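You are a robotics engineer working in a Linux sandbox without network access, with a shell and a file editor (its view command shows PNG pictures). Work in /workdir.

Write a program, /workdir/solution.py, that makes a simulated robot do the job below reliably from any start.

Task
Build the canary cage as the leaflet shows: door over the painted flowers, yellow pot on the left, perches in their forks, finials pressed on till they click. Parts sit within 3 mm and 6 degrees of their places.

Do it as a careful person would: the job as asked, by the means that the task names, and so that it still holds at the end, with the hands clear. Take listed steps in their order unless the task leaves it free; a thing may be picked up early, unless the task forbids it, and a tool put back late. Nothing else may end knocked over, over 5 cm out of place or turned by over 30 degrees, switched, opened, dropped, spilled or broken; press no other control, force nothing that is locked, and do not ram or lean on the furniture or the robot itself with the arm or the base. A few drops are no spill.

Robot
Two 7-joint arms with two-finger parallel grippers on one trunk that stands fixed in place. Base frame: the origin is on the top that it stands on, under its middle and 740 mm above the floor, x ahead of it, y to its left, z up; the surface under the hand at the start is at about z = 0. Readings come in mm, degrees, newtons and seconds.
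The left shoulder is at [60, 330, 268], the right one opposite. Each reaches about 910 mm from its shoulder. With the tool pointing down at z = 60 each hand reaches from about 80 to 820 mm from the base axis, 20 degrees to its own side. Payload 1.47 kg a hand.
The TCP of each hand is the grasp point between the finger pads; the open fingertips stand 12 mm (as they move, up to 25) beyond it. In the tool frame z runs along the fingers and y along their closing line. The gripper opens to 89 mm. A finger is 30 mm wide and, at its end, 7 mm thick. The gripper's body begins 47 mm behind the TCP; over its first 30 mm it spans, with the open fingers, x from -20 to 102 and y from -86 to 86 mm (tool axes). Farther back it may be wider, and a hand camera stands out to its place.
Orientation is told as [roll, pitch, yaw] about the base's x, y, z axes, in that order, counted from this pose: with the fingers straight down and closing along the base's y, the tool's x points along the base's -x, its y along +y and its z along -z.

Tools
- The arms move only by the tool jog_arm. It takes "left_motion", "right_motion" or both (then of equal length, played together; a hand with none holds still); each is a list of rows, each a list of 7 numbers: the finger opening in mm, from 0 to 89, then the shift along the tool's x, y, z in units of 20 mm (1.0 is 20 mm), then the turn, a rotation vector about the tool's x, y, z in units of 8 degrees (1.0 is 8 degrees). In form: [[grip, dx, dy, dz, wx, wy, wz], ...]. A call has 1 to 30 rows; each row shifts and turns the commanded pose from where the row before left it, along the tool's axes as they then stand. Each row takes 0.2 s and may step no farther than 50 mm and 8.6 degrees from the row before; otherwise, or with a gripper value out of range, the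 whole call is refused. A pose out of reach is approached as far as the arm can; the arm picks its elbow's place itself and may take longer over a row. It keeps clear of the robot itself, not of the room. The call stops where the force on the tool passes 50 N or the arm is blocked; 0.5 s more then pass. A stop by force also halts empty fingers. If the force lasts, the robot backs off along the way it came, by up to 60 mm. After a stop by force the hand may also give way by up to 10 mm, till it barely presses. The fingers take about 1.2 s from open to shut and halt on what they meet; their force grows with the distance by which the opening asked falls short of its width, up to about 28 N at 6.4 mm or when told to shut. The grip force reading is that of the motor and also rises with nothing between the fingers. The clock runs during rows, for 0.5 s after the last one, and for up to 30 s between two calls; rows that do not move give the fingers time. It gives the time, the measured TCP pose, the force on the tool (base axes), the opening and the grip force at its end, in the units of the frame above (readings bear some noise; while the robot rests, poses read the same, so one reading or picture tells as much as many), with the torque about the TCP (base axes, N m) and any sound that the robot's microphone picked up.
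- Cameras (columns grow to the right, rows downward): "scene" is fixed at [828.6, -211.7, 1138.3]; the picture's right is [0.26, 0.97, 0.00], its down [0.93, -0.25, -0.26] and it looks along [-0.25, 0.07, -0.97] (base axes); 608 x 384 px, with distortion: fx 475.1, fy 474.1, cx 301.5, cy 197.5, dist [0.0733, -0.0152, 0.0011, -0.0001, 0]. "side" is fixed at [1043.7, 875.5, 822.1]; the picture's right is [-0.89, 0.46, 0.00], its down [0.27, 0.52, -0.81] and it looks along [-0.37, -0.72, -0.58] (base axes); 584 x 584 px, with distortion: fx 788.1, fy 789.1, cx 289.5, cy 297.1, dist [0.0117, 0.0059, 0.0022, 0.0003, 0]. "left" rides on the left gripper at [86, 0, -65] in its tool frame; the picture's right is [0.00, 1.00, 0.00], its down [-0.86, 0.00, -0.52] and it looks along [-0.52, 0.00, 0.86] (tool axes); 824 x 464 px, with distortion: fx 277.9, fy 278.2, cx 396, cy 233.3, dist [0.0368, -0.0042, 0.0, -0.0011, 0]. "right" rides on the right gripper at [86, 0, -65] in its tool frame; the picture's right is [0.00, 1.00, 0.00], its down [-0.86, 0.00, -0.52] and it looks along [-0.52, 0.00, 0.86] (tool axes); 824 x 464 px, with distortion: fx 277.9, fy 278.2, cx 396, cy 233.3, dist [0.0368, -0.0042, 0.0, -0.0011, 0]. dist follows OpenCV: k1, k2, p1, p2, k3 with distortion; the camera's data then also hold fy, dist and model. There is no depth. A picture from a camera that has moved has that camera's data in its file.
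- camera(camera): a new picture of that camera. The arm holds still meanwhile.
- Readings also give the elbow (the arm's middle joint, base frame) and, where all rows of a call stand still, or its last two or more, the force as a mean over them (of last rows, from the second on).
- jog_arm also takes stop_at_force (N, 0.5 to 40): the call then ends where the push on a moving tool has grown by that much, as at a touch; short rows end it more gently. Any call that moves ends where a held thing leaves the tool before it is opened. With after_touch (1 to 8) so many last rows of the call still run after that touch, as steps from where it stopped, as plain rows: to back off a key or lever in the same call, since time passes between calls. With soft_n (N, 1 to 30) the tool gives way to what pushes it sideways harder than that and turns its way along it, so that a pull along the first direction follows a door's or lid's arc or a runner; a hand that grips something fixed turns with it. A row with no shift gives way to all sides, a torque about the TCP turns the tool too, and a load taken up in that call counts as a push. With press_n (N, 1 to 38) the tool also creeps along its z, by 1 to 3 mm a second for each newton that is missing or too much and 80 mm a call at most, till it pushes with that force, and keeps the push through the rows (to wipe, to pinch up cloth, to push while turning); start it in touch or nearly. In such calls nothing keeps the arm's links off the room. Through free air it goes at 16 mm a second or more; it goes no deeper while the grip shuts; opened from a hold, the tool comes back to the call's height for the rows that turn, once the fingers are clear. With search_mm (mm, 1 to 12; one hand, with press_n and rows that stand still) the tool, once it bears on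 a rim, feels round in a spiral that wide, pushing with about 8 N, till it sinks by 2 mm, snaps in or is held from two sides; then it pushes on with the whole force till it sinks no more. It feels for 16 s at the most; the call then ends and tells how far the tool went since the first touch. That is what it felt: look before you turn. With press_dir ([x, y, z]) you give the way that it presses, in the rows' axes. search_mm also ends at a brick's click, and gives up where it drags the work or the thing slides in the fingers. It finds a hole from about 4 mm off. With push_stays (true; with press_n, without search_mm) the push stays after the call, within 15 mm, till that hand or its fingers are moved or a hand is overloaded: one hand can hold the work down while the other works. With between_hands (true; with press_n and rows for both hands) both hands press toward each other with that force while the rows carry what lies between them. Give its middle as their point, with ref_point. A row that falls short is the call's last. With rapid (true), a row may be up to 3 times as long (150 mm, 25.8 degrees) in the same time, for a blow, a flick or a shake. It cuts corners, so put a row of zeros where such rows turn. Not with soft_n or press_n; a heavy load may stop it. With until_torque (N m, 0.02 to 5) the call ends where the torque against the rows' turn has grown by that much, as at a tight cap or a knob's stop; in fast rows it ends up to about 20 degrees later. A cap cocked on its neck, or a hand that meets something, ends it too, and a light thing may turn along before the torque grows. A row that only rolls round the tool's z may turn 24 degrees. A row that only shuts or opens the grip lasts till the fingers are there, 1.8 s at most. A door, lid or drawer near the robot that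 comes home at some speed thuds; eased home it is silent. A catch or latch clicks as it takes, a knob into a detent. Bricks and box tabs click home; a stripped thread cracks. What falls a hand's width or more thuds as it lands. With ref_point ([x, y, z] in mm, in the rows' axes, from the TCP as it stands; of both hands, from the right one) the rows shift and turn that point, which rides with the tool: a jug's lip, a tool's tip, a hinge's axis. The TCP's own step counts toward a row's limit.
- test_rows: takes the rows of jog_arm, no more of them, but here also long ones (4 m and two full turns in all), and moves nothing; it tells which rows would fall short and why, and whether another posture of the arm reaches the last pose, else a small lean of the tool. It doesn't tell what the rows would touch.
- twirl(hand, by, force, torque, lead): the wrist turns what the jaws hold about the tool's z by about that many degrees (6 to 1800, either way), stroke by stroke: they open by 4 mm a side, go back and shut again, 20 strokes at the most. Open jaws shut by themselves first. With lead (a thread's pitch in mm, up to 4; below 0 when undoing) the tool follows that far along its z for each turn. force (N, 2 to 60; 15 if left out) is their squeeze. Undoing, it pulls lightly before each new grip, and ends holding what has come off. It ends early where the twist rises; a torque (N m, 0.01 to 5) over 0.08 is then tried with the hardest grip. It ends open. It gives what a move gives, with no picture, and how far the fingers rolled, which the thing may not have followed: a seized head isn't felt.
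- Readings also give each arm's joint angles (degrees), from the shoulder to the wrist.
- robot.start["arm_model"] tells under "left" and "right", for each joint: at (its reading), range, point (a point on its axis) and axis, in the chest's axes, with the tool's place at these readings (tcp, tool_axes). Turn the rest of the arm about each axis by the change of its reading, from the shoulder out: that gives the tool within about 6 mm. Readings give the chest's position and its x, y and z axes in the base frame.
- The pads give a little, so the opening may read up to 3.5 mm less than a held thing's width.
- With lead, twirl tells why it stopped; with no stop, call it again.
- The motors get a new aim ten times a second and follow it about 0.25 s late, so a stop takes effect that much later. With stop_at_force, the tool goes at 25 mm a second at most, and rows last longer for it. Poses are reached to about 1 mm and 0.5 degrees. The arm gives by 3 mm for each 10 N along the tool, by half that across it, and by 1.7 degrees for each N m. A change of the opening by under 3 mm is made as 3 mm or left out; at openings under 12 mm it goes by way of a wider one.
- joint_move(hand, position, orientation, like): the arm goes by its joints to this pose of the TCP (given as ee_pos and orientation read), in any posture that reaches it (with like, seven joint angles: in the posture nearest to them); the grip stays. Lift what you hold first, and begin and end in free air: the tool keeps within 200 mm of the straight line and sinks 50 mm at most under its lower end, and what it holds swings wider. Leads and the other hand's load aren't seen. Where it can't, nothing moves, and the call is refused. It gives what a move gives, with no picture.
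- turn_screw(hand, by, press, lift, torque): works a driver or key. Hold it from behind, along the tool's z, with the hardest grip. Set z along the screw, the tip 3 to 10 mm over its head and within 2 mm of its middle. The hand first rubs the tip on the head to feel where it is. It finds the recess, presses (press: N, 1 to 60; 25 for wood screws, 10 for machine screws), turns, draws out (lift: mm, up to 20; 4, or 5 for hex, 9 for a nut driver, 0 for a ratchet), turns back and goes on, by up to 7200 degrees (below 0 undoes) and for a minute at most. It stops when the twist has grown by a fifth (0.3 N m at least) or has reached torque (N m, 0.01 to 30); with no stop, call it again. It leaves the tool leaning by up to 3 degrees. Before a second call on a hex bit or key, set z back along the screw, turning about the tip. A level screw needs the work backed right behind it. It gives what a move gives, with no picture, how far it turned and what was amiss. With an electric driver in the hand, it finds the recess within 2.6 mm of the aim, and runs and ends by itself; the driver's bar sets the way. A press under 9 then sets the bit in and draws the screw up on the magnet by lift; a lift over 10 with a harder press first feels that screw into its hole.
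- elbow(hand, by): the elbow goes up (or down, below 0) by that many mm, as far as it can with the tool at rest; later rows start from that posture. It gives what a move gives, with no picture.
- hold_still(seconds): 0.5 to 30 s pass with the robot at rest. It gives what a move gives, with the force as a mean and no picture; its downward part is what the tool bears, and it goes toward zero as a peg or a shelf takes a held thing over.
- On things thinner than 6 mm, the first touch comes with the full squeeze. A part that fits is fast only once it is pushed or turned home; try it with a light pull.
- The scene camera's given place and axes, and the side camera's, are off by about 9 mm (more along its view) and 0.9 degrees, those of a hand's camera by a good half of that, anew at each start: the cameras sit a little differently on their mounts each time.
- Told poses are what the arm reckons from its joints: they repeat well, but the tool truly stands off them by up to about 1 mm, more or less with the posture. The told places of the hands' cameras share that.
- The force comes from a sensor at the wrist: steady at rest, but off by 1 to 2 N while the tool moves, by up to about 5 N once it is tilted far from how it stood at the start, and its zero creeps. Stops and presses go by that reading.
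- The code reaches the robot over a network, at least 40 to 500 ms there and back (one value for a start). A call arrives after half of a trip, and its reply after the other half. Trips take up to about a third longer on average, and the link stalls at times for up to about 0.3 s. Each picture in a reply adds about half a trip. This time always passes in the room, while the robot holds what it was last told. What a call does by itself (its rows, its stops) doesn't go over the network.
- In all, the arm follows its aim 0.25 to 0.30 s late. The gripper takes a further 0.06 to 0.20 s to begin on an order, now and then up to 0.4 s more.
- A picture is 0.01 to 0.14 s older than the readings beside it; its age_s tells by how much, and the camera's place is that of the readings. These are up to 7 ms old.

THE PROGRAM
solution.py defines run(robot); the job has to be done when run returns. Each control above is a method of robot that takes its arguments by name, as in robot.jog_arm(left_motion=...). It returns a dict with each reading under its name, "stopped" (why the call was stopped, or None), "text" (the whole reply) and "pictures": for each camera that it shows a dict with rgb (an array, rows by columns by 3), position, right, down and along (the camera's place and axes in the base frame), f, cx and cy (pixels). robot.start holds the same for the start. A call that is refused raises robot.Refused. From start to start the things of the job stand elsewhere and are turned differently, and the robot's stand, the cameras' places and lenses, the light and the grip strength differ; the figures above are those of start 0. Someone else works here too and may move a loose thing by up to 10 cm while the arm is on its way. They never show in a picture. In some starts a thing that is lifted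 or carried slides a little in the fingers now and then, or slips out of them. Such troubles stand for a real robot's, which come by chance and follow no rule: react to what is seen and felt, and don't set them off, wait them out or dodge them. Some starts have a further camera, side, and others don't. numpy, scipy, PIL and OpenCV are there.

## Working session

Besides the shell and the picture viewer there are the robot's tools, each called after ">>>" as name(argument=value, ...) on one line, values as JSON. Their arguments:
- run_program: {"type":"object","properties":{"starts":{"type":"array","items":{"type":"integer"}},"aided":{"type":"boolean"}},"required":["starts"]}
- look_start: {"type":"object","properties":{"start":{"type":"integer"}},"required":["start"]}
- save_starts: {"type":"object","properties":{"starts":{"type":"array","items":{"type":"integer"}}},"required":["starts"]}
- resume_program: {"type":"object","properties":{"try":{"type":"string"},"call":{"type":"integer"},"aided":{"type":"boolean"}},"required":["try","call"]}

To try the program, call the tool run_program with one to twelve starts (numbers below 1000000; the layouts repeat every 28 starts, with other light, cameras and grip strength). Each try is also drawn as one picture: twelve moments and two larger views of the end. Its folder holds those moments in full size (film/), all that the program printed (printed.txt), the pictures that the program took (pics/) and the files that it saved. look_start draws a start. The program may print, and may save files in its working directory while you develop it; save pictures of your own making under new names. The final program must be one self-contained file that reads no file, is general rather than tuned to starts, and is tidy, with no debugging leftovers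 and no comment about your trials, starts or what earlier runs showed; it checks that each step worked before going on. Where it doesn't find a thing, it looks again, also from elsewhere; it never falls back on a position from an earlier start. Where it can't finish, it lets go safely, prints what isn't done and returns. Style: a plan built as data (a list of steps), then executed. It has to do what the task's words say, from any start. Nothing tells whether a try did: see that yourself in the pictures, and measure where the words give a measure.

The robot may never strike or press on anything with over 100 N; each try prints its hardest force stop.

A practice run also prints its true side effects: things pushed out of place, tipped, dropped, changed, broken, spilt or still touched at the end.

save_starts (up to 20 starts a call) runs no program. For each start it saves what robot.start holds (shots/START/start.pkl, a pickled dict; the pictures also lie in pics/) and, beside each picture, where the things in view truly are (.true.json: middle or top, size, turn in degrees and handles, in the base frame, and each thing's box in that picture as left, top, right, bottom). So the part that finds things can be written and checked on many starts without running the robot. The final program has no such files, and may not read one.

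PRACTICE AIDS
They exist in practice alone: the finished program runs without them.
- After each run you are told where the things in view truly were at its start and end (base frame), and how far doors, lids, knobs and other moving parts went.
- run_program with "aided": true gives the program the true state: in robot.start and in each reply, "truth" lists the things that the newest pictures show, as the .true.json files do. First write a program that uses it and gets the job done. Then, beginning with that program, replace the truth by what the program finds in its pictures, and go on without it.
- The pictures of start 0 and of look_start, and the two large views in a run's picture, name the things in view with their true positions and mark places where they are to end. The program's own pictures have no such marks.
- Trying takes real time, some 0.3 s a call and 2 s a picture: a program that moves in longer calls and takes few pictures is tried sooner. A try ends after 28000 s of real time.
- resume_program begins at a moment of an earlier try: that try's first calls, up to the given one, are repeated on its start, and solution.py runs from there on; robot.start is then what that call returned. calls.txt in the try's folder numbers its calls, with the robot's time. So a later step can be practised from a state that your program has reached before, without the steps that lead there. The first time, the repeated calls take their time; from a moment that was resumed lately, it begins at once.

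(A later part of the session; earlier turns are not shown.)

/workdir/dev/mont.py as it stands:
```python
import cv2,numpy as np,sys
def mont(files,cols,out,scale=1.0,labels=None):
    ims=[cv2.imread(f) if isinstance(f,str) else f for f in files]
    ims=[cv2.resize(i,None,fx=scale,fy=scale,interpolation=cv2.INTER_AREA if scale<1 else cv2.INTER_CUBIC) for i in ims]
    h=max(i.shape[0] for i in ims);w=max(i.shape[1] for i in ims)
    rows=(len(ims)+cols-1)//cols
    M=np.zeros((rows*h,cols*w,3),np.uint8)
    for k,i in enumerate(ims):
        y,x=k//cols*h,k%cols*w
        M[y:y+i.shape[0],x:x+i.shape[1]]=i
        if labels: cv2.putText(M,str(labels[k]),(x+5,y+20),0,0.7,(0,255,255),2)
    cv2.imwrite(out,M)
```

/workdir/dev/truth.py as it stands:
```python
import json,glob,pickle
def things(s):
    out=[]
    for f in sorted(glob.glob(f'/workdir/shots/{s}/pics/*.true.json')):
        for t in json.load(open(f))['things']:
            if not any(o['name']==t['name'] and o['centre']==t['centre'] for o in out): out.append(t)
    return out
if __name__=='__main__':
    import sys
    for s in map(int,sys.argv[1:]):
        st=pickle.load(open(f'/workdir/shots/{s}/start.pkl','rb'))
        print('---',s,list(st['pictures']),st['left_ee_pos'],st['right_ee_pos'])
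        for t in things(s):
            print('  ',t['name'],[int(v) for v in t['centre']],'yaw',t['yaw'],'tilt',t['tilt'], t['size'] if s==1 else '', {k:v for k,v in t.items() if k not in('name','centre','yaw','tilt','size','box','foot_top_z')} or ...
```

View /workdir/v/m1.png

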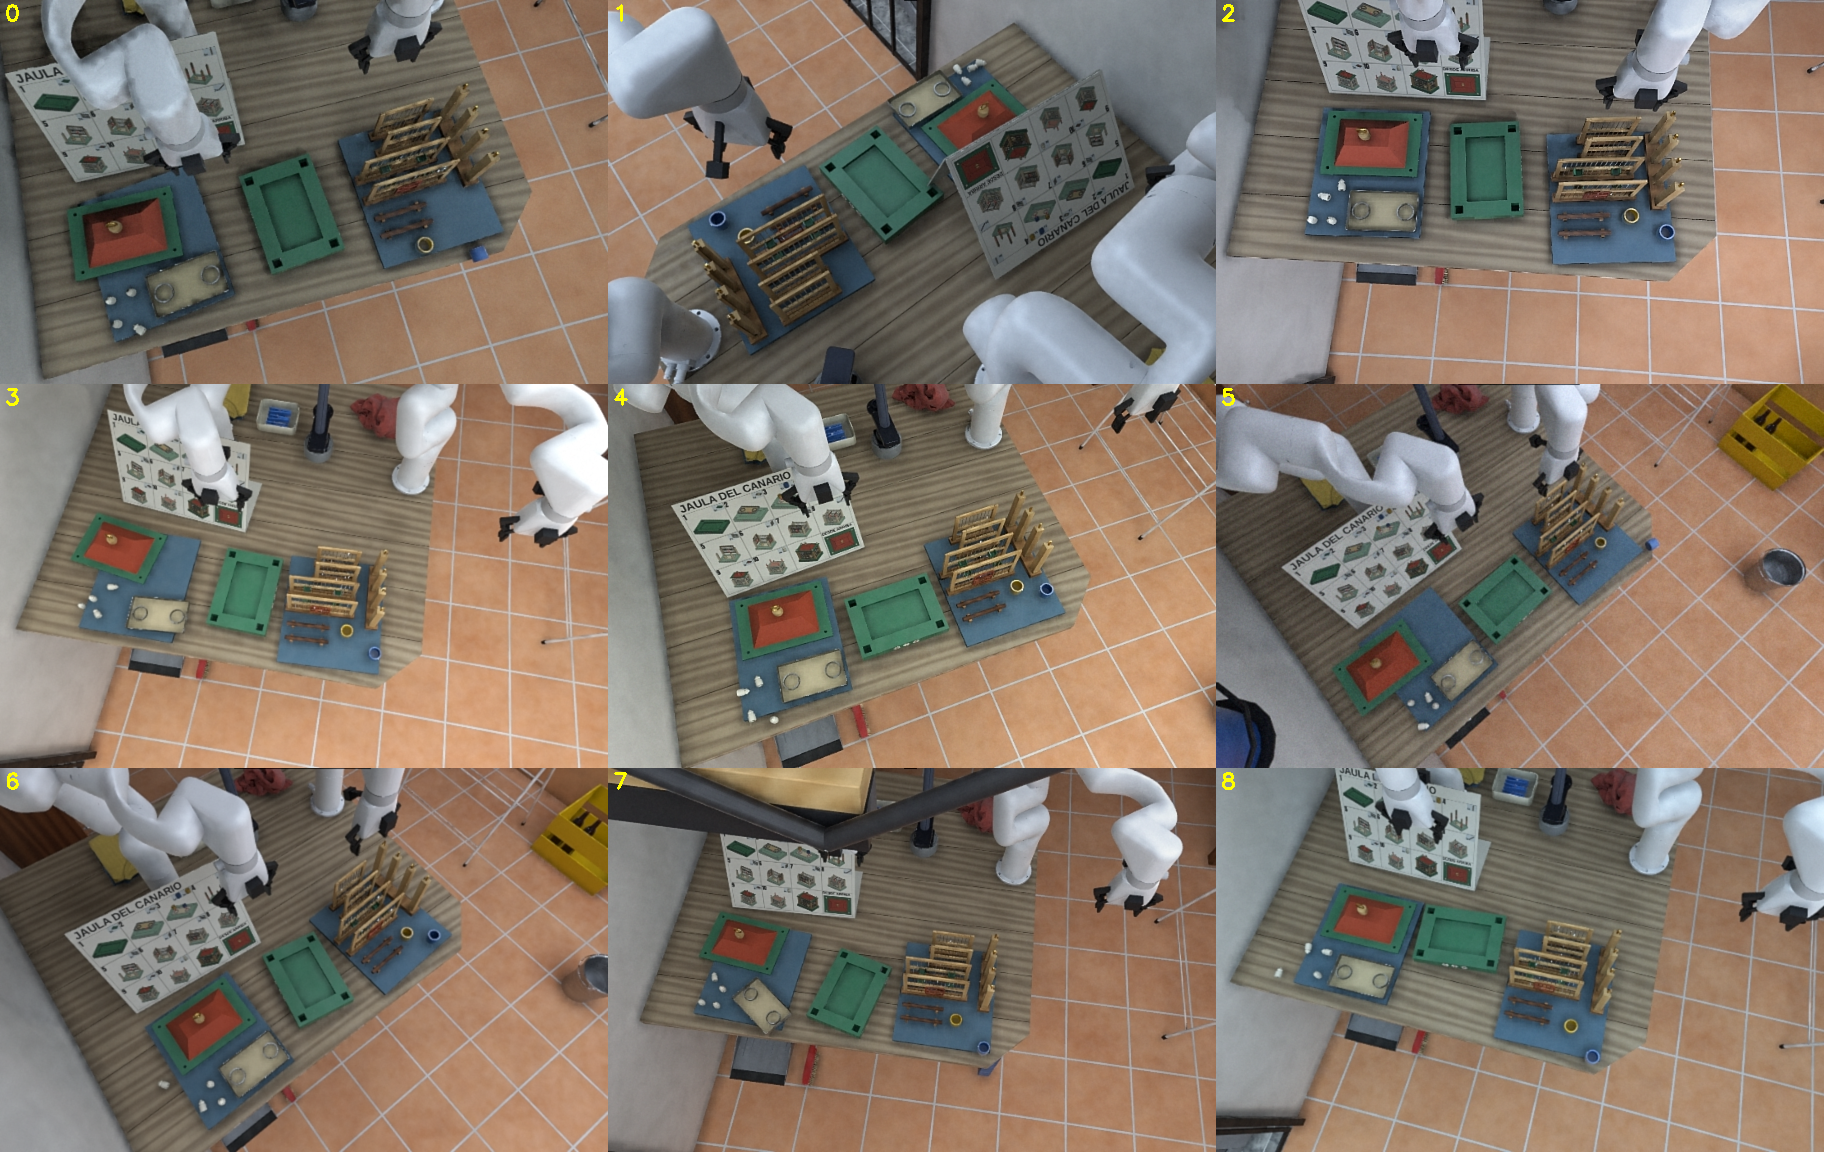

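View /workdir/v/m2.png

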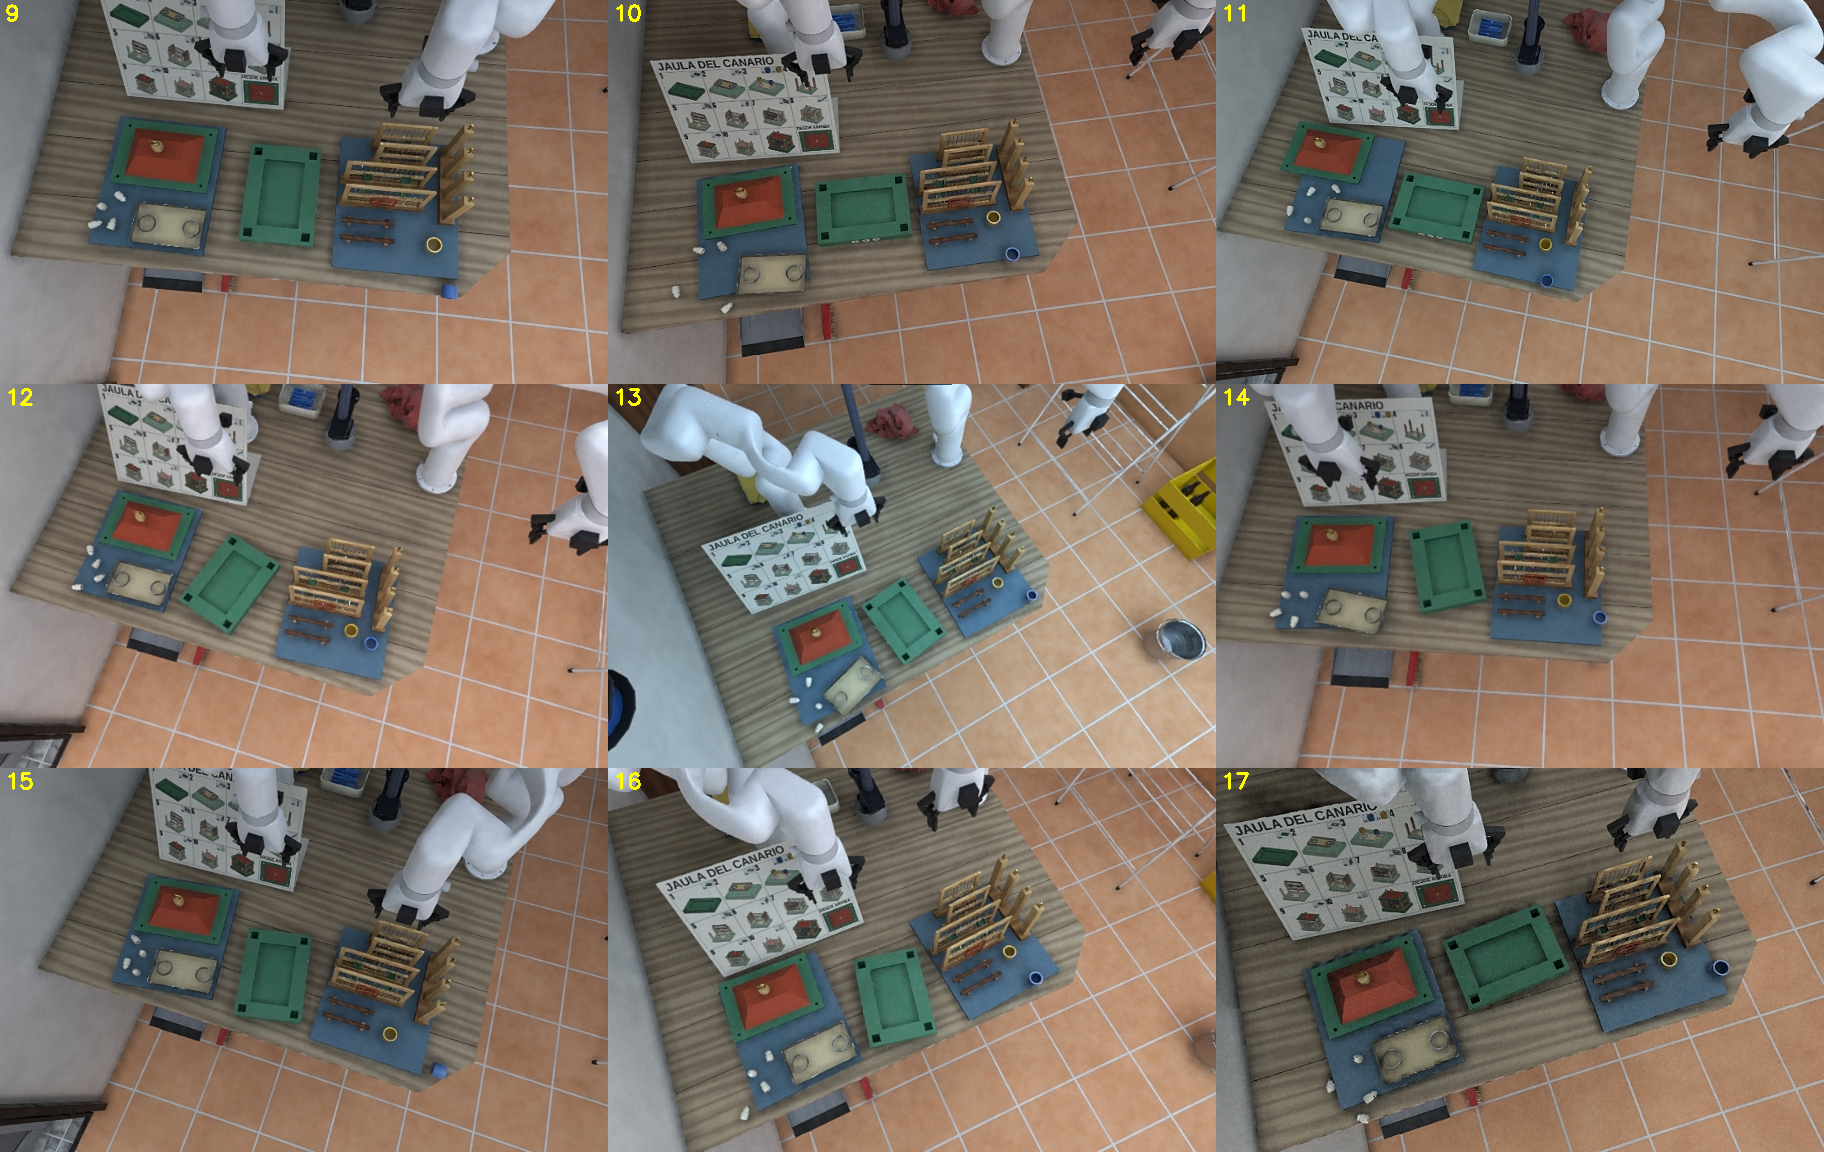

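View /workdir/v/m3.png

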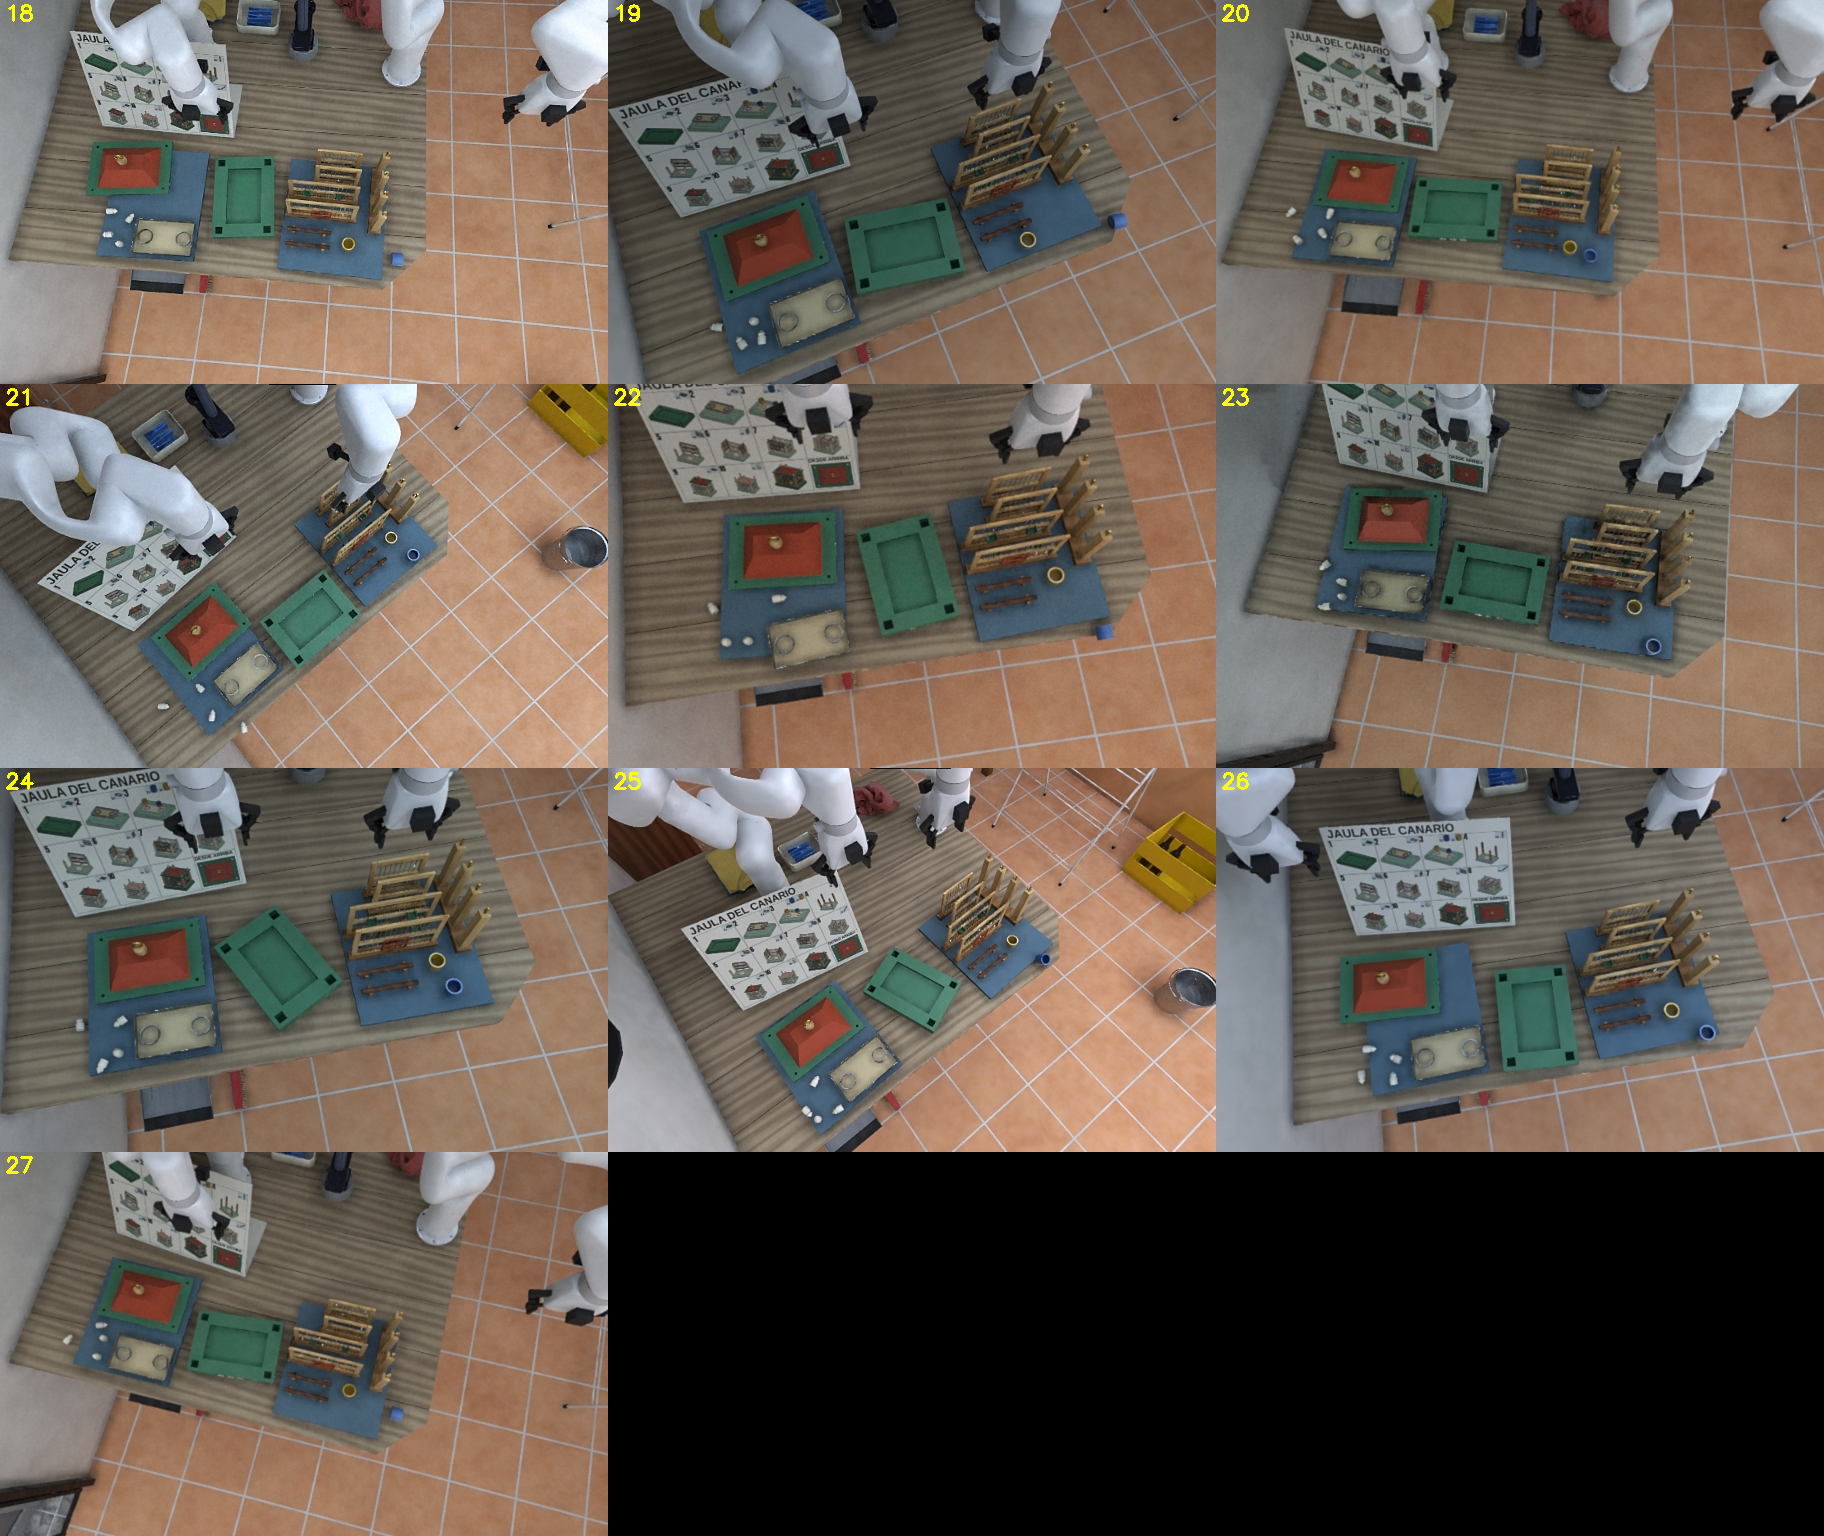

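```bash
cd /workdir; python3 - <<'E'
import sys,pickle;sys.path.insert(0,'dev')
from truth import *
for s in range(28):
    st=pickle.load(open(f'/workdir/shots/{s}/start.pkl','rb'))
    T=things(s)
    o=f"{s} {'S' if 'side' in st['pictures'] else '-'} "
    for n in ['cage base','floor tray','cage roof','door panel','seed pot','water pot','finial']:
        for t in T:
            if t['name']==n: o+=f"{n.split()[0][:4] if n.split()[0]!='cage' else n[5:]}{[int(v) for v in t['centre']]}y{t['yaw']:.0f}{'t%d'%t['tilt'] if t['tilt'] else ''} ".replace(', ',',')
    print(o,len(T))
E
```

```text
0 S base[564,-171,17]y5 floo[664,-442,23]y96 roof[507,-560,65]y-91 door[575,109,84]y92 seed[723,108,29]y-99 wate[773,227,18]y-89t93 fini[732,-565,23]y-138t90  16
1 S base[475,-3,17]y-131 floo[726,-75,23]y134 roof[671,-223,65]y137 door[299,164,84]y130 seed[289,268,29]y130 wate[320,343,29]y-136 fini[830,-150,23]y117t86  16
2 S base[528,-171,17]y-174 floo[653,-418,23]y92 roof[474,-470,65]y92 door[579,105,84]y95 seed[631,194,29]y95 wate[666,279,29]y-13 fini[683,-540,29]y92  16
3 S base[559,-140,17]y178 floo[676,-382,23]y94 roof[483,-561,65]y-100 door[580,94,84]y93 seed[636,182,29]y93 wate[689,270,29]y67 fini[700,-561,22]y-43t90  16
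4 S base[590,-170,17]y90 floo[676,-432,23]y86 roof[493,-468,65]y86 door[570,95,84]y90 seed[630,180,29]y90 wate[667,254,29]y-9 fini[748,-552,15]y22  16
5 S base[568,-185,17]y93 floo[656,-430,23]y92 roof[489,-602,65]y88 door[570,95,84]y90 seed[630,180,29]y90 wate[744,319,18]y-4t92 fini[687,-552,29]y92  16
6 S base[571,-156,17]y-10 floo[682,-423,23]y91 roof[503,-473,65]y91 door[573,96,84]y94 seed[646,175,29]y-30 wate[701,234,29]y177 fini[711,-545,29]y91  16
7 S base[607,-160,17]y-15 floo[690,-422,23]y53 roof[481,-533,65]y-97 door[572,105,84]y90 seed[659,181,29]y-77 wate[735,272,29]y13 fini[707,-560,29]y86  16
8 S base[491,-177,17]y95 floo[678,-417,23]y90 roof[498,-465,65]y90 door[582,103,84]y92 seed[677,199,29]y46 wate[744,272,29]y-2 fini[705,-540,29]y90  16
9 S base[574,-154,17]y180 floo[679,-418,23]y88 roof[497,-461,65]y88 door[570,95,84]y90 seed[669,220,29]y-38 wate[772,262,18]y80t93 fini[685,-554,23]y169t90  16
10 S base[548,-163,17]y88 floo[693,-412,23]y-96 roof[482,-470,65]y93 door[570,95,84]y90 seed[630,180,29]y90 wate[736,207,29]y85 fini[758,-530,8]y38t90  16
11 S base[590,-170,17]y90 floo[672,-411,23]y93 roof[479,-552,65]y91 door[583,87,84]y89 seed[644,171,29]y89 wate[747,193,29]y-166 fini[705,-532,29]y93  16
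12 S base[585,-175,17]y-18 floo[660,-427,23]y91 roof[481,-478,65]y91 door[576,108,84]y94 seed[630,197,29]y94 wate[650,257,29]y-55 fini[674,-543,23]y142t90  16
13 S base[594,-160,17]y8 floo[705,-404,23]y107 roof[509,-433,65]y85 door[577,106,84]y90 seed[637,191,29]y90 wate[732,269,29]y-104 fini[709,-524,29]y85  16
14 S base[539,-168,17]y16 floo[690,-404,23]y82 roof[495,-478,65]y94 door[569,80,84]y90 seed[630,165,29]y90 wate[673,261,29]y56 fini[730,-551,23]y-3t90  16
15 S base[605,-159,17]y11 floo[671,-398,23]y97 roof[498,-469,65]y97 door[570,95,84]y90 seed[669,181,29]y110 wate[714,323,18]y-177t92 fini[713,-517,29]y97  16
16 S base[619,-186,17]y-11 floo[681,-422,23]y92 roof[481,-491,65]y89 door[585,70,84]y95 seed[638,159,29]y95 wate[736,186,29]y96 fini[701,-574,23]y-163t90  16
17 S base[518,-170,17]y-85 floo[667,-425,23]y94 roof[491,-486,65]y94 door[585,98,84]y91 seed[644,184,29]y91 wate[698,287,29]y-156 fini[735,-539,23]y107t90  16
18 S base[544,-132,17]y6 floo[687,-349,23]y91 roof[478,-491,65]y-84 door[580,102,84]y88 seed[667,185,29]y-58 wate[694,326,18]y-180t92 fini[715,-471,29]y91  16
19 S base[613,-172,17]y-100 floo[678,-417,23]y90 roof[498,-465,65]y90 door[570,95,84]y90 seed[711,97,29]y-69 wate[744,320,18]y161t92 fini[688,-534,23]y134t90  16
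20 S base[580,-165,17]y91 floo[695,-408,23]y89 roof[515,-453,65]y89 door[572,100,84]y88 seed[672,163,29]y83 wate[691,218,29]y-121 fini[685,-523,23]y43t90  16
21 S base[661,-167,17]y-90 floo[664,-418,23]y91 roof[480,-440,65]y-87 door[570,95,84]y90 seed[630,180,29]y90 wate[713,195,29]y-1 fini[774,-516,8]y-114t90  16
22 S base[582,-142,17]y-174 floo[697,-378,23]y-85 roof[482,-418,65]y85 door[583,99,84]y93 seed[639,186,29]y93 wate[778,271,17]y-90t93 fini[682,-511,29]y85  16
23 S base[615,-170,17]y88 floo[679,-424,23]y92 roof[483,-467,65]y97 door[570,95,84]y90 seed[630,180,29]y90 wate[719,233,29]y24 fini[710,-546,29]y92  16
24 S base[569,-174,17]y-152 floo[678,-417,23]y90 roof[498,-465,65]y90 door[570,95,84]y90 seed[630,180,29]y90 wate[696,199,29]y-74 fini[705,-540,29]y90  16
25 S base[580,-164,17]y-158 floo[689,-419,23]y93 roof[512,-476,65]y93 door[575,109,84]y94 seed[649,193,29]y173 wate[752,233,22]y-45t34 fini[737,-536,23]y-95t90  16
26 S base[628,-192,17]y176 floo[680,-415,23]y92 roof[486,-540,65]y-93 door[580,46,84]y93 seed[671,135,29]y-66 wate[737,202,29]y161 fini[717,-548,23]y-179t90  16
27 S base[581,-164,17]y95 floo[678,-417,23]y90 roof[498,-465,65]y90 door[570,95,84]y90 seed[630,180,29]y90 wate[658,322,18]y173t92 fini[705,-540,29]y90  16
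```

```bash
cd /workdir; python3 -c "
import sys;sys.path.insert(0,'dev')
from mont import *
mont([f'shots/{s}/pics/000_side.png' for s in [1,4,17,19,22,26]],3,'v/m1.png',1,[1,4,17,19,22,26])
"; cat shots/1/pics/000_scene.json; echo; cat shots/1/pics/000_side.json; python3 - <<'E'
import pickle
for s in range(28):
    st=pickle.load(open(f'/workdir/shots/{s}/start.pkl','rb'))
    P=st['pictures']
    print(s,P['scene']['position'],P['scene']['f'],P['scene']['rgb'].shape,P['side']['position'],P['side']['f'],P['side']['rgb'].shape,P['left']['f'],P['left']['rgb'].shape,P['right']['f'],st['chest position'],st['left_orientation'],st['right_orientation'],st['arm_model']['left']['point'][0],st['arm_model']['right']['point'][0])
E
```

```text
{"position": [-65.9, -155.7, 1141.2], "right": [0.145, -0.9894, 0.0], "down": [-0.9022, -0.1322, -0.4106], "along": [0.4062, 0.0595, -0.9118], "f": 518.2, "cx": 301.5, "cy": 197.5, "fy": 517.1, "dist": [0.0733, -0.0152, 0.0011, -0.0001, 0], "model": "radial", "age_s": 0.018}
{"position": [1641.1, 506.3, 1268.2], "right": [-0.4379, 0.899, 0.0], "down": [0.5779, 0.2815, -0.766], "along": [-0.6887, -0.3354, -0.6428], "f": 788.1, "cx": 289.5, "cy": 297.1, "fy": 789.1, "dist": [0.0117, 0.0059, 0.0022, 0.0003, 0], "model": "radial", "age_s": 0.035}0 [ 828.6 -211.7 1138.3] 475.1 (384, 608, 3) [1043.7  875.5  822.1] 788.1 (584, 584, 3) 277.9 (464, 824, 3) 277.9 [-0.0, 0.0, 267.8] [0.0, 0.0, 0.0] [0.0, -0.1, -0.1] [60.0, 330.0, 0.0] [60.0, -330.0, 0.0]
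1 [ -65.9 -155.7 1141.2] 518.2 (384, 608, 3) [1641.1  506.3 1268.2] 788.1 (584, 584, 3) 277.9 (464, 824, 3) 277.9 [-0.1, -0.0, 268.0] [-0.2, 0.1, 0.1] [0.0, -0.1, -0.1] [60.0, 330.0, 0.0] [60.0, -330.0, 0.0]
2 [ 872.3  -77.8 1119.7] 447.3 (384, 608, 3) [1007.4  523.4  764.9] 637.7 (584, 584, 3) 277.9 (464, 824, 3) 277.9 [-0.1, -0.0, 267.9] [-0.1, 0.0, 0.0] [0.0, -0.1, 0.0] [60.0, 330.0, 0.0] [60.0, -330.0, 0.0]
3 [ 922.9   79.7 1263.4] 420.9 (384, 608, 3) [1045.  -591.3 1090.3] 556.6 (584, 584, 3) 277.9 (464, 824, 3) 277.9 [-0.1, -0.2, 267.9] [0.0, 0.0, 0.0] [-0.1, -0.1, 0.0] [60.0, 330.0, 0.0] [60.0, -330.0, 0.0]
4 [ 998.8 -268.2 1190. ] 441.4 (384, 608, 3) [1058.2  559.  1000. ] 467.1 (584, 584, 3) 277.9 (464, 824, 3) 277.9 [0.1, 0.1, 267.9] [-0.1, 0.0, 0.0] [0.0, 0.0, 0.0] [60.0, 330.0, 0.0] [60.0, -330.0, 0.0]
5 [ 817.1 -373.3 1163.9] 367.7 (384, 608, 3) [1138.7  819.   930.8] 788.1 (584, 584, 3) 277.9 (464, 824, 3) 277.9 [-0.0, -0.1, 267.8] [0.0, 0.0, 0.0] [-0.1, 0.0, 0.0] [60.0, 330.0, 0.0] [60.0, -330.0, 0.0]
6 [ 875.8 -407.3 1087.4] 373.4 (384, 608, 3) [951.9 489.1 765.8] 602.1 (584, 584, 3) 277.9 (464, 824, 3) 277.9 [0.0, 0.0, 268.1] [0.1, 0.0, 0.0] [-0.1, 0.0, 0.0] [60.0, 330.0, 0.0] [60.0, -330.0, 0.0]
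7 [1168.7   86.  1549.4] 518.2 (384, 608, 3) [1247.8 -714.8  842. ] 534.9 (584, 584, 3) 277.9 (464, 824, 3) 277.9 [-0.0, 0.0, 267.9] [0.0, 0.0, 0.0] [-0.1, 0.0, 0.0] [60.0, 330.0, 0.0] [60.0, -330.0, 0.0]
8 [ 945.9  127.5 1233. ] 429.1 (384, 608, 3) [1066.5 -539.9 1083.2] 525.7 (584, 584, 3) 277.9 (464, 824, 3) 277.9 [-0.1, -0.1, 268.1] [0.0, 0.0, 0.0] [0.0, 0.0, -0.1] [60.0, 330.0, 0.0] [60.0, -330.0, 0.0]
9 [ 877.3  -74.2 1091.3] 440.5 (384, 608, 3) [1282.1  538.6 1049.4] 755.7 (584, 584, 3) 277.9 (464, 824, 3) 277.9 [-0.1, -0.2, 268.0] [-0.1, 0.0, 0.0] [-0.1, -0.1, 0.0] [60.0, 330.0, 0.0] [60.0, -330.0, 0.0]
10 [1015.2  -98.9 1233.5] 476.3 (384, 608, 3) [1026.1  684.7  919. ] 485.9 (584, 584, 3) 277.9 (464, 824, 3) 277.9 [0.0, 0.0, 268.0] [0.0, 0.0, -0.1] [0.0, 0.0, 0.0] [60.0, 330.0, 0.0] [60.0, -330.0, 0.0]
11 [ 943.8  123.4 1243.6] 416.8 (384, 608, 3) [1052.2 -662.6 1024.3] 532.2 (584, 584, 3) 277.9 (464, 824, 3) 277.9 [-0.2, 0.0, 267.9] [-0.1, 0.1, -0.1] [-0.1, -0.1, -0.1] [60.0, 330.0, 0.0] [60.0, -330.0, 0.0]
12 [ 920.   163.5 1230.8] 437.5 (384, 608, 3) [1050.2 -632.3 1003.8] 500.9 (584, 584, 3) 277.9 (464, 824, 3) 277.9 [0.2, 0.0, 267.9] [0.0, 0.0, -0.1] [0.0, -0.1, -0.1] [60.0, 330.0, 0.0] [60.0, -330.0, 0.0]
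13 [ 846.1 -289.6 1211.3] 358.9 (384, 608, 3) [1046.5  630.7  944.2] 466.5 (584, 584, 3) 277.9 (464, 824, 3) 277.9 [-0.0, 0.0, 268.0] [0.0, 0.0, 0.0] [0.0, 0.0, 0.0] [60.0, 330.0, 0.0] [60.0, -330.0, 0.0]
14 [1030.4   54.2 1194.4] 447.4 (384, 608, 3) [1275.1 -607.7  842.2] 531.5 (584, 584, 3) 277.9 (464, 824, 3) 277.9 [-0.2, -0.0, 268.0] [0.0, -0.1, 0.0] [0.0, 0.0, 0.0] [60.0, 330.0, 0.0] [60.0, -330.0, 0.0]
15 [ 894.6   15.6 1109. ] 405.4 (384, 608, 3) [ 986.  -650.1  923. ] 484.9 (584, 584, 3) 277.9 (464, 824, 3) 277.9 [-0.0, -0.0, 268.0] [-0.2, 0.1, 0.3] [0.0, -0.1, 0.1] [60.0, 330.0, 0.0] [60.0, -330.0, 0.0]
16 [ 911.6 -285.1 1084.4] 398.1 (384, 608, 3) [1188.4  434.2 1164.1] 727.4 (584, 584, 3) 277.9 (464, 824, 3) 277.9 [-0.2, 0.0, 268.0] [-0.1, -0.1, -0.1] [-0.1, 0.0, 0.0] [60.0, 330.0, 0.0] [60.0, -330.0, 0.0]
17 [ 877.2 -241.2 1134. ] 487.9 (384, 608, 3) [990.6 567.  735.6] 616.4 (584, 584, 3) 277.9 (464, 824, 3) 277.9 [-0.0, 0.1, 268.0] [0.0, 0.0, 0.1] [-0.3, -0.1, 0.0] [60.0, 330.0, 0.0] [60.0, -330.0, 0.0]
18 [ 912.9   85.3 1252.5] 428.4 (384, 608, 3) [1141.9  677.2  872.2] 492.5 (584, 584, 3) 277.9 (464, 824, 3) 277.9 [-0.1, -0.1, 268.1] [0.0, 0.0, -0.1] [0.0, -0.1, 0.0] [60.0, 330.0, 0.0] [60.0, -330.0, 0.0]
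19 [ 869.2 -273.2 1125.3] 491.0 (384, 608, 3) [1262.5  692.6  990.7] 788.1 (584, 584, 3) 277.9 (464, 824, 3) 277.9 [0.1, -0.1, 267.8] [0.0, 0.0, -0.1] [0.0, 0.0, 0.0] [60.0, 330.0, 0.0] [60.0, -330.0, 0.0]
20 [1025.8   60.6 1216.6] 449.9 (384, 608, 3) [1586.4  794.1  893.5] 602.5 (584, 584, 3) 277.9 (464, 824, 3) 277.9 [-0.2, 0.0, 268.0] [0.0, 0.0, 0.0] [0.0, -0.1, 0.1] [60.0, 330.0, 0.0] [60.0, -330.0, 0.0]
21 [ 685.8 -226.3 1133.3] 357.4 (384, 608, 3) [1143.2  712.7  944.5] 774.4 (584, 584, 3) 277.9 (464, 824, 3) 277.9 [0.0, 0.0, 267.9] [0.0, 0.0, 0.0] [-0.1, 0.0, 0.0] [60.0, 330.0, 0.0] [60.0, -330.0, 0.0]
22 [ 869.8 -171.3 1141.7] 503.6 (384, 608, 3) [1357.9  753.6  835.6] 788.1 (584, 584, 3) 277.9 (464, 824, 3) 277.9 [-0.0, -0.1, 268.0] [0.0, 0.0, 0.0] [-0.1, -0.1, 0.0] [60.0, 330.0, 0.0] [60.0, -330.0, 0.0]
23 [ 897.6  -59.3 1114.1] 439.6 (384, 608, 3) [995.2 490.  782.9] 576.7 (584, 584, 3) 277.9 (464, 824, 3) 277.9 [0.0, 0.0, 268.0] [0.0, 0.0, 0.0] [0.0, -0.1, 0.0] [60.0, 330.0, 0.0] [60.0, -330.0, 0.0]
24 [ 972.5 -176.9 1062.4] 476.9 (384, 608, 3) [859.6 480.9 806.1] 596.9 (584, 584, 3) 277.9 (464, 824, 3) 277.9 [-0.1, 0.2, 267.9] [0.1, 0.0, 0.0] [-0.1, 0.1, 0.0] [60.0, 330.0, 0.0] [60.0, -330.0, 0.0]
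25 [ 900.9 -427.8 1064.1] 360.4 (384, 608, 3) [1203.2  508.3 1142.6] 750.2 (584, 584, 3) 277.9 (464, 824, 3) 277.9 [0.1, 0.0, 268.0] [0.0, 0.0, 0.0] [0.0, 0.0, 0.0] [60.0, 330.0, 0.0] [60.0, -330.0, 0.0]
26 [ 856.8 -271.3 1142.8] 462.4 (384, 608, 3) [963.6 509.2 748.3] 574.5 (584, 584, 3) 277.9 (464, 824, 3) 277.9 [0.2, -0.1, 268.1] [0.0, 0.0, 0.0] [0.0, 0.0, -0.1] [60.0, 330.0, 0.0] [60.0, -330.0, 0.0]
27 [ 809.7  100.  1265.6] 438.4 (384, 608, 3) [ 951.1 -613.6 1079.5] 488.3 (584, 584, 3) 277.9 (464, 824, 3) 277.9 [-0.2, 0.2, 268.0] [0.0, 0.0, 0.0] [0.0, -0.1, 0.0] [60.0, 330.0, 0.0] [60.0, -330.0, 0.0]
```

View /workdir/v/m1.png

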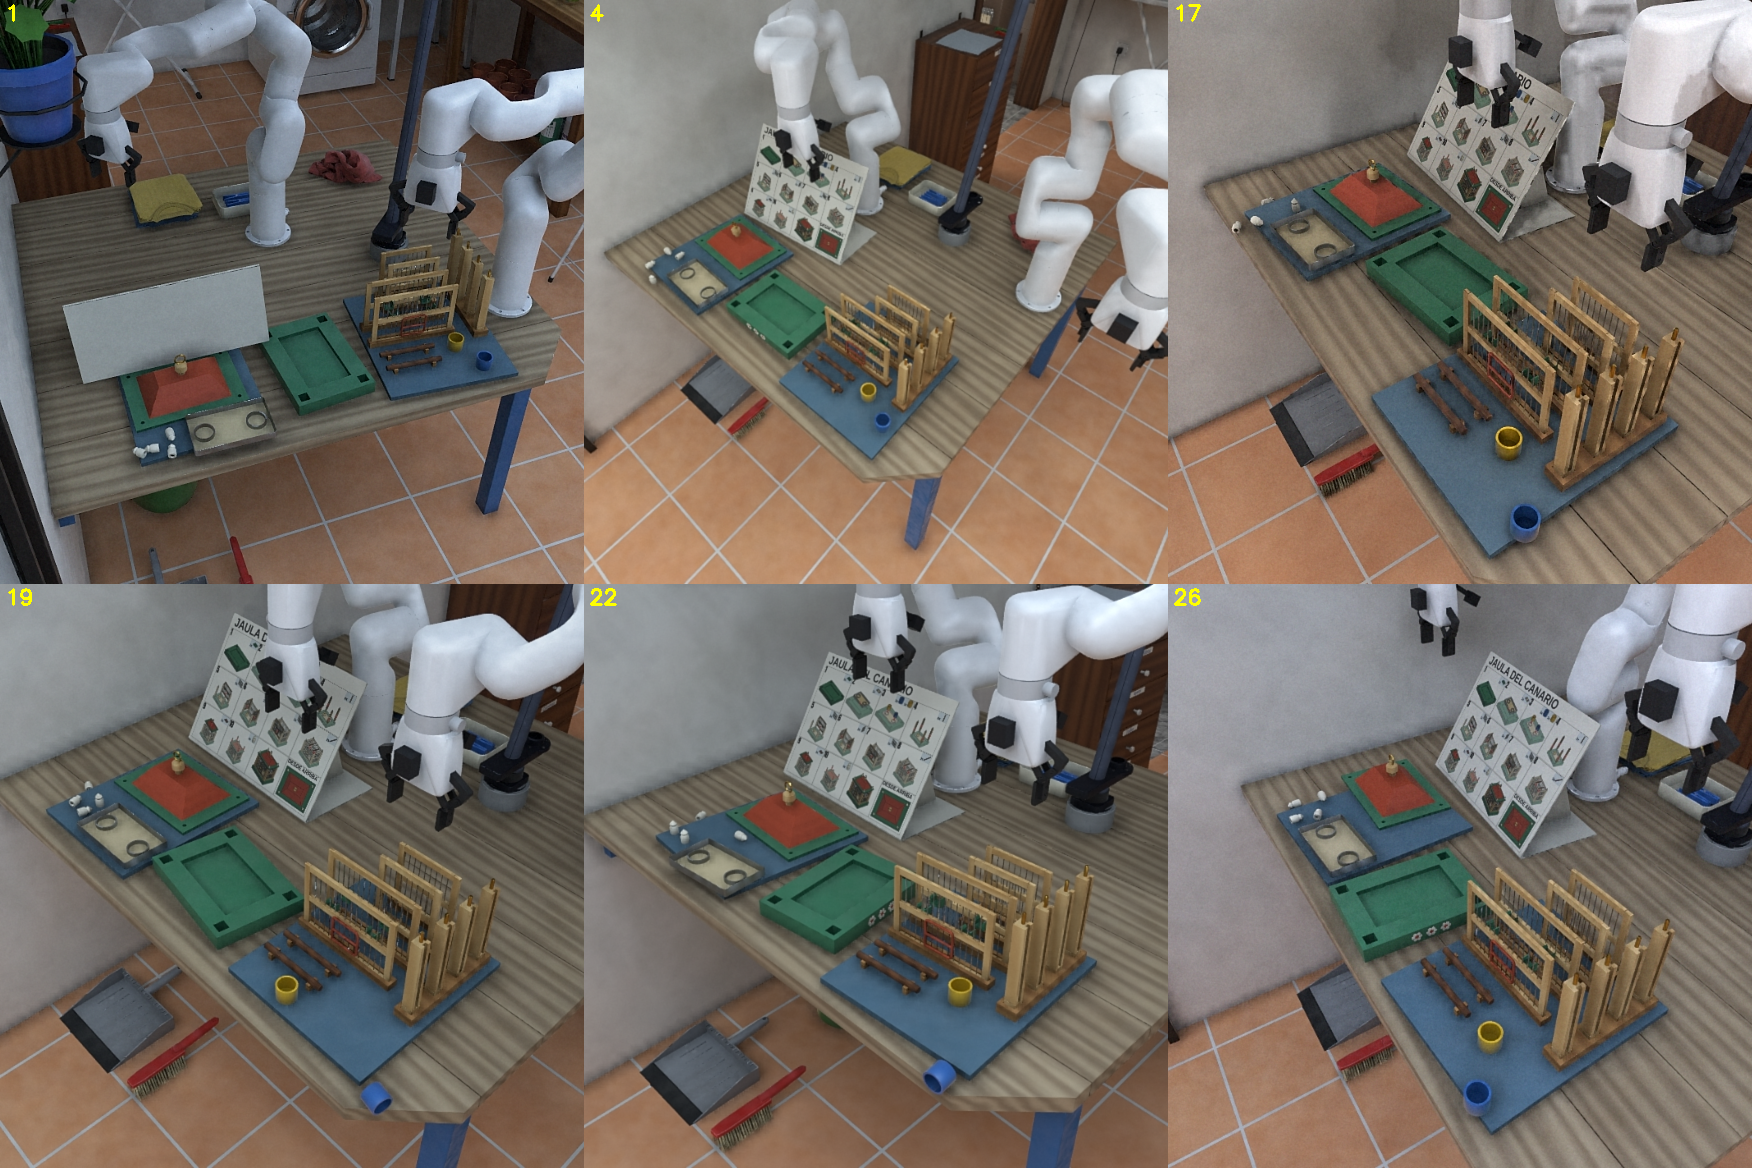

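>>> look_start(start=4)

```text
time: 0.0
left_ee_pos: [389.6, 557.1, 299.3]
left_orientation: [-0.1, 0.0, 0.0]
left_contact_force: [0.0, 0.0, 0.0]
left_torque: [0.0, 0.0, 0.0]
left_grip_width: 88.7
left_finger_force: 0.1
left_joint angles: [-33.4, -15.2, -1.1, 121.0, -0.2, 74.3, 145.7]
left_elbow: [36.9, 316.0, 565.1]
right_ee_pos: [382.1, -261.0, 326.6]
right_orientation: [0.0, 0.0, 0.0]
right_contact_force: [0.0, 0.0, 0.0]
right_torque: [0.0, 0.0, 0.0]
right_grip_width: 88.7
right_finger_force: 0.0
right_joint angles: [72.7, -43.9, -41.2, 126.3, -27.2, 89.7, -139.3]
right_elbow: [40.9, -507.0, 506.9]
chest position: [0.1, 0.1, 267.9]
chest axes: [[1.0, -0.0002, 0.0], [0.0002, 1.0, 0.0], [0.0, 0.0, 1.0]]
pictures: runs/003_start4/pics/000_scene.png, runs/003_start4/pics/000_right.png, runs/003_start4/pics/000_left.png, runs/003_start4/pics/000_side.png
```

View /workdir/runs/003_start4/pics/000_side.png

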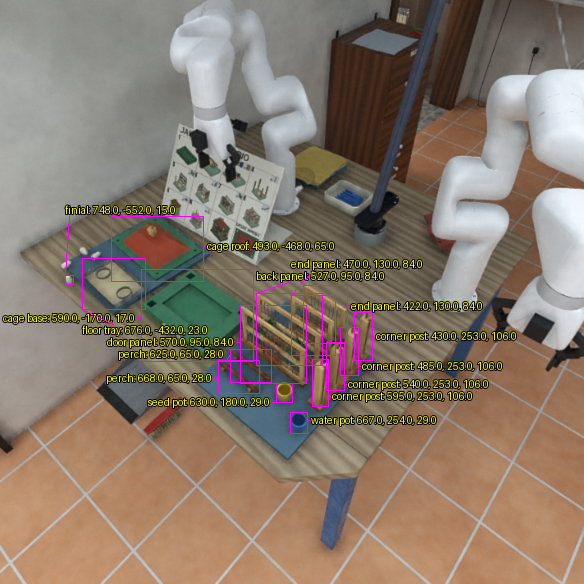

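View /workdir/runs/003_start4/pics/000_right.png

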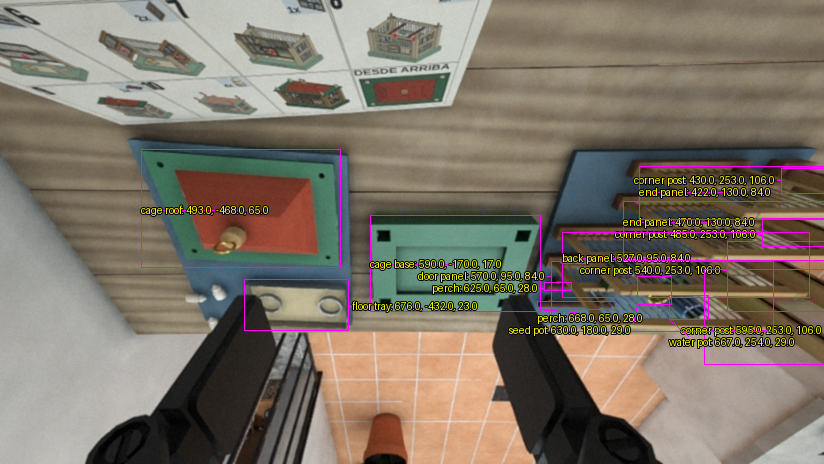

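```bash
cd /workdir; cat > dev/lib0.py <<'E'
import numpy as np, cv2, pickle, json, os, time
from scipy.spatial.transform import Rotation as Rot
R0=np.diag([-1.,1,-1])
def rpy(r,p,y): return Rot.from_euler('xyz',[r,p,y],degrees=True).as_matrix()@R0
def to_rpy(R): return Rot.from_matrix(R@R0).as_euler('xyz',degrees=True)
class Bot:
    def __init__(s,robot):
        s.r=robot; s.last=robot.start; s.grip={'left':89,'right':89}; s.shots=[]
    def pose(s,h): return np.array(s.last[h+'_ee_pos'],float), rpy(*s.last[h+'_orientation'])
    def rows(s,h,p,R,grip,step=40,ang=8):
        p0,Ra=s.pose(h)
        rv=Rot.from_matrix(Ra.T@R).as_rotvec(degrees=True)
        n=int(max(1,np.ceil(np.linalg.norm(p-p0)/step),np.ceil(np.linalg.norm(rv)/ang)))
        out=[];Rc=Ra
        for i in range(n):
            out.append([grip,*(Rc.T@(p-p0)/n/20),*(rv/n/8)])
            Rc=Rc@Rot.from_rotvec(rv/n,degrees=True).as_matrix()
        return [[float(v) for v in r] for r in out]
    def go(s,h,p,R=None,grip=None,step=40,**kw):
        p=np.array(p,float)
        if R is None: R=s.pose(h)[1]
        if grip is not None: s.grip[h]=grip
        rows=s.rows(h,p,R,s.grip[h],step)
        for i in range(0,len(rows),30):
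            s.last=s.r.jog_arm(**{h+'_motion':rows[i:i+30]},**kw)
            if s.last['stopped']: break
        q,Rq=s.pose(h)
        print(h,'go',p.round(1),to_rpy(R).round(1),'->',q,s.last[h+'_orientation'],'j',s.last[h+'_joint angles'],'F',s.last[h+'_contact_force'],'w',s.last[h+'_grip_width'],s.last['stopped'],'t',s.last['time'],list(s.last['pictures']))
        return s.last
    def jm(s,h,p,R,**kw):
        try:
            s.last=s.r.joint_move(hand=h,position=[float(v) for v in p],orientation=[float(v) for v in to_rpy(R)],**kw)
            print(h,'jm',s.last[h+'_ee_pos'],s.last[h+'_orientation'],'j',s.last[h+'_joint angles'],s.last['stopped'],'t',s.last['time'])
        except s.r.Refused as e: print('refused',e)
    def cam(s,c):
        r=s.r.camera(camera=c); return r['pictures'][c]
E
cat dev/lib0.py > solution.py; cat >> solution.py <<'E'
def run(robot):
    print(os.getcwd(), os.listdir('.'))
    b=Bot(robot)
    b.go('right',[520,-380,330],rpy(0,0,0))
    print(b.last['text']); print(b.last.keys())
    r=robot.camera(camera='right'); print(r['text'],r.keys())
    b.go('right',[520,-380,330],rpy(0,0,90))
    b.go('right',[520,-380,330],rpy(0,0,179))
    b.cam('right')
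    b.go('right',[450,-400,230],rpy(0,-25,180))
    b.cam('right')
    for y in (-300,-400,-500):
        b.go('right',[390,y,200],rpy(0,-25,180)); b.cam('right')
    for y in (-500,-400,-300):
        b.go('right',[400,y,130],rpy(0,-25,180)); b.cam('right')
    b.cam('side')
E
```

```text
(no output)
```

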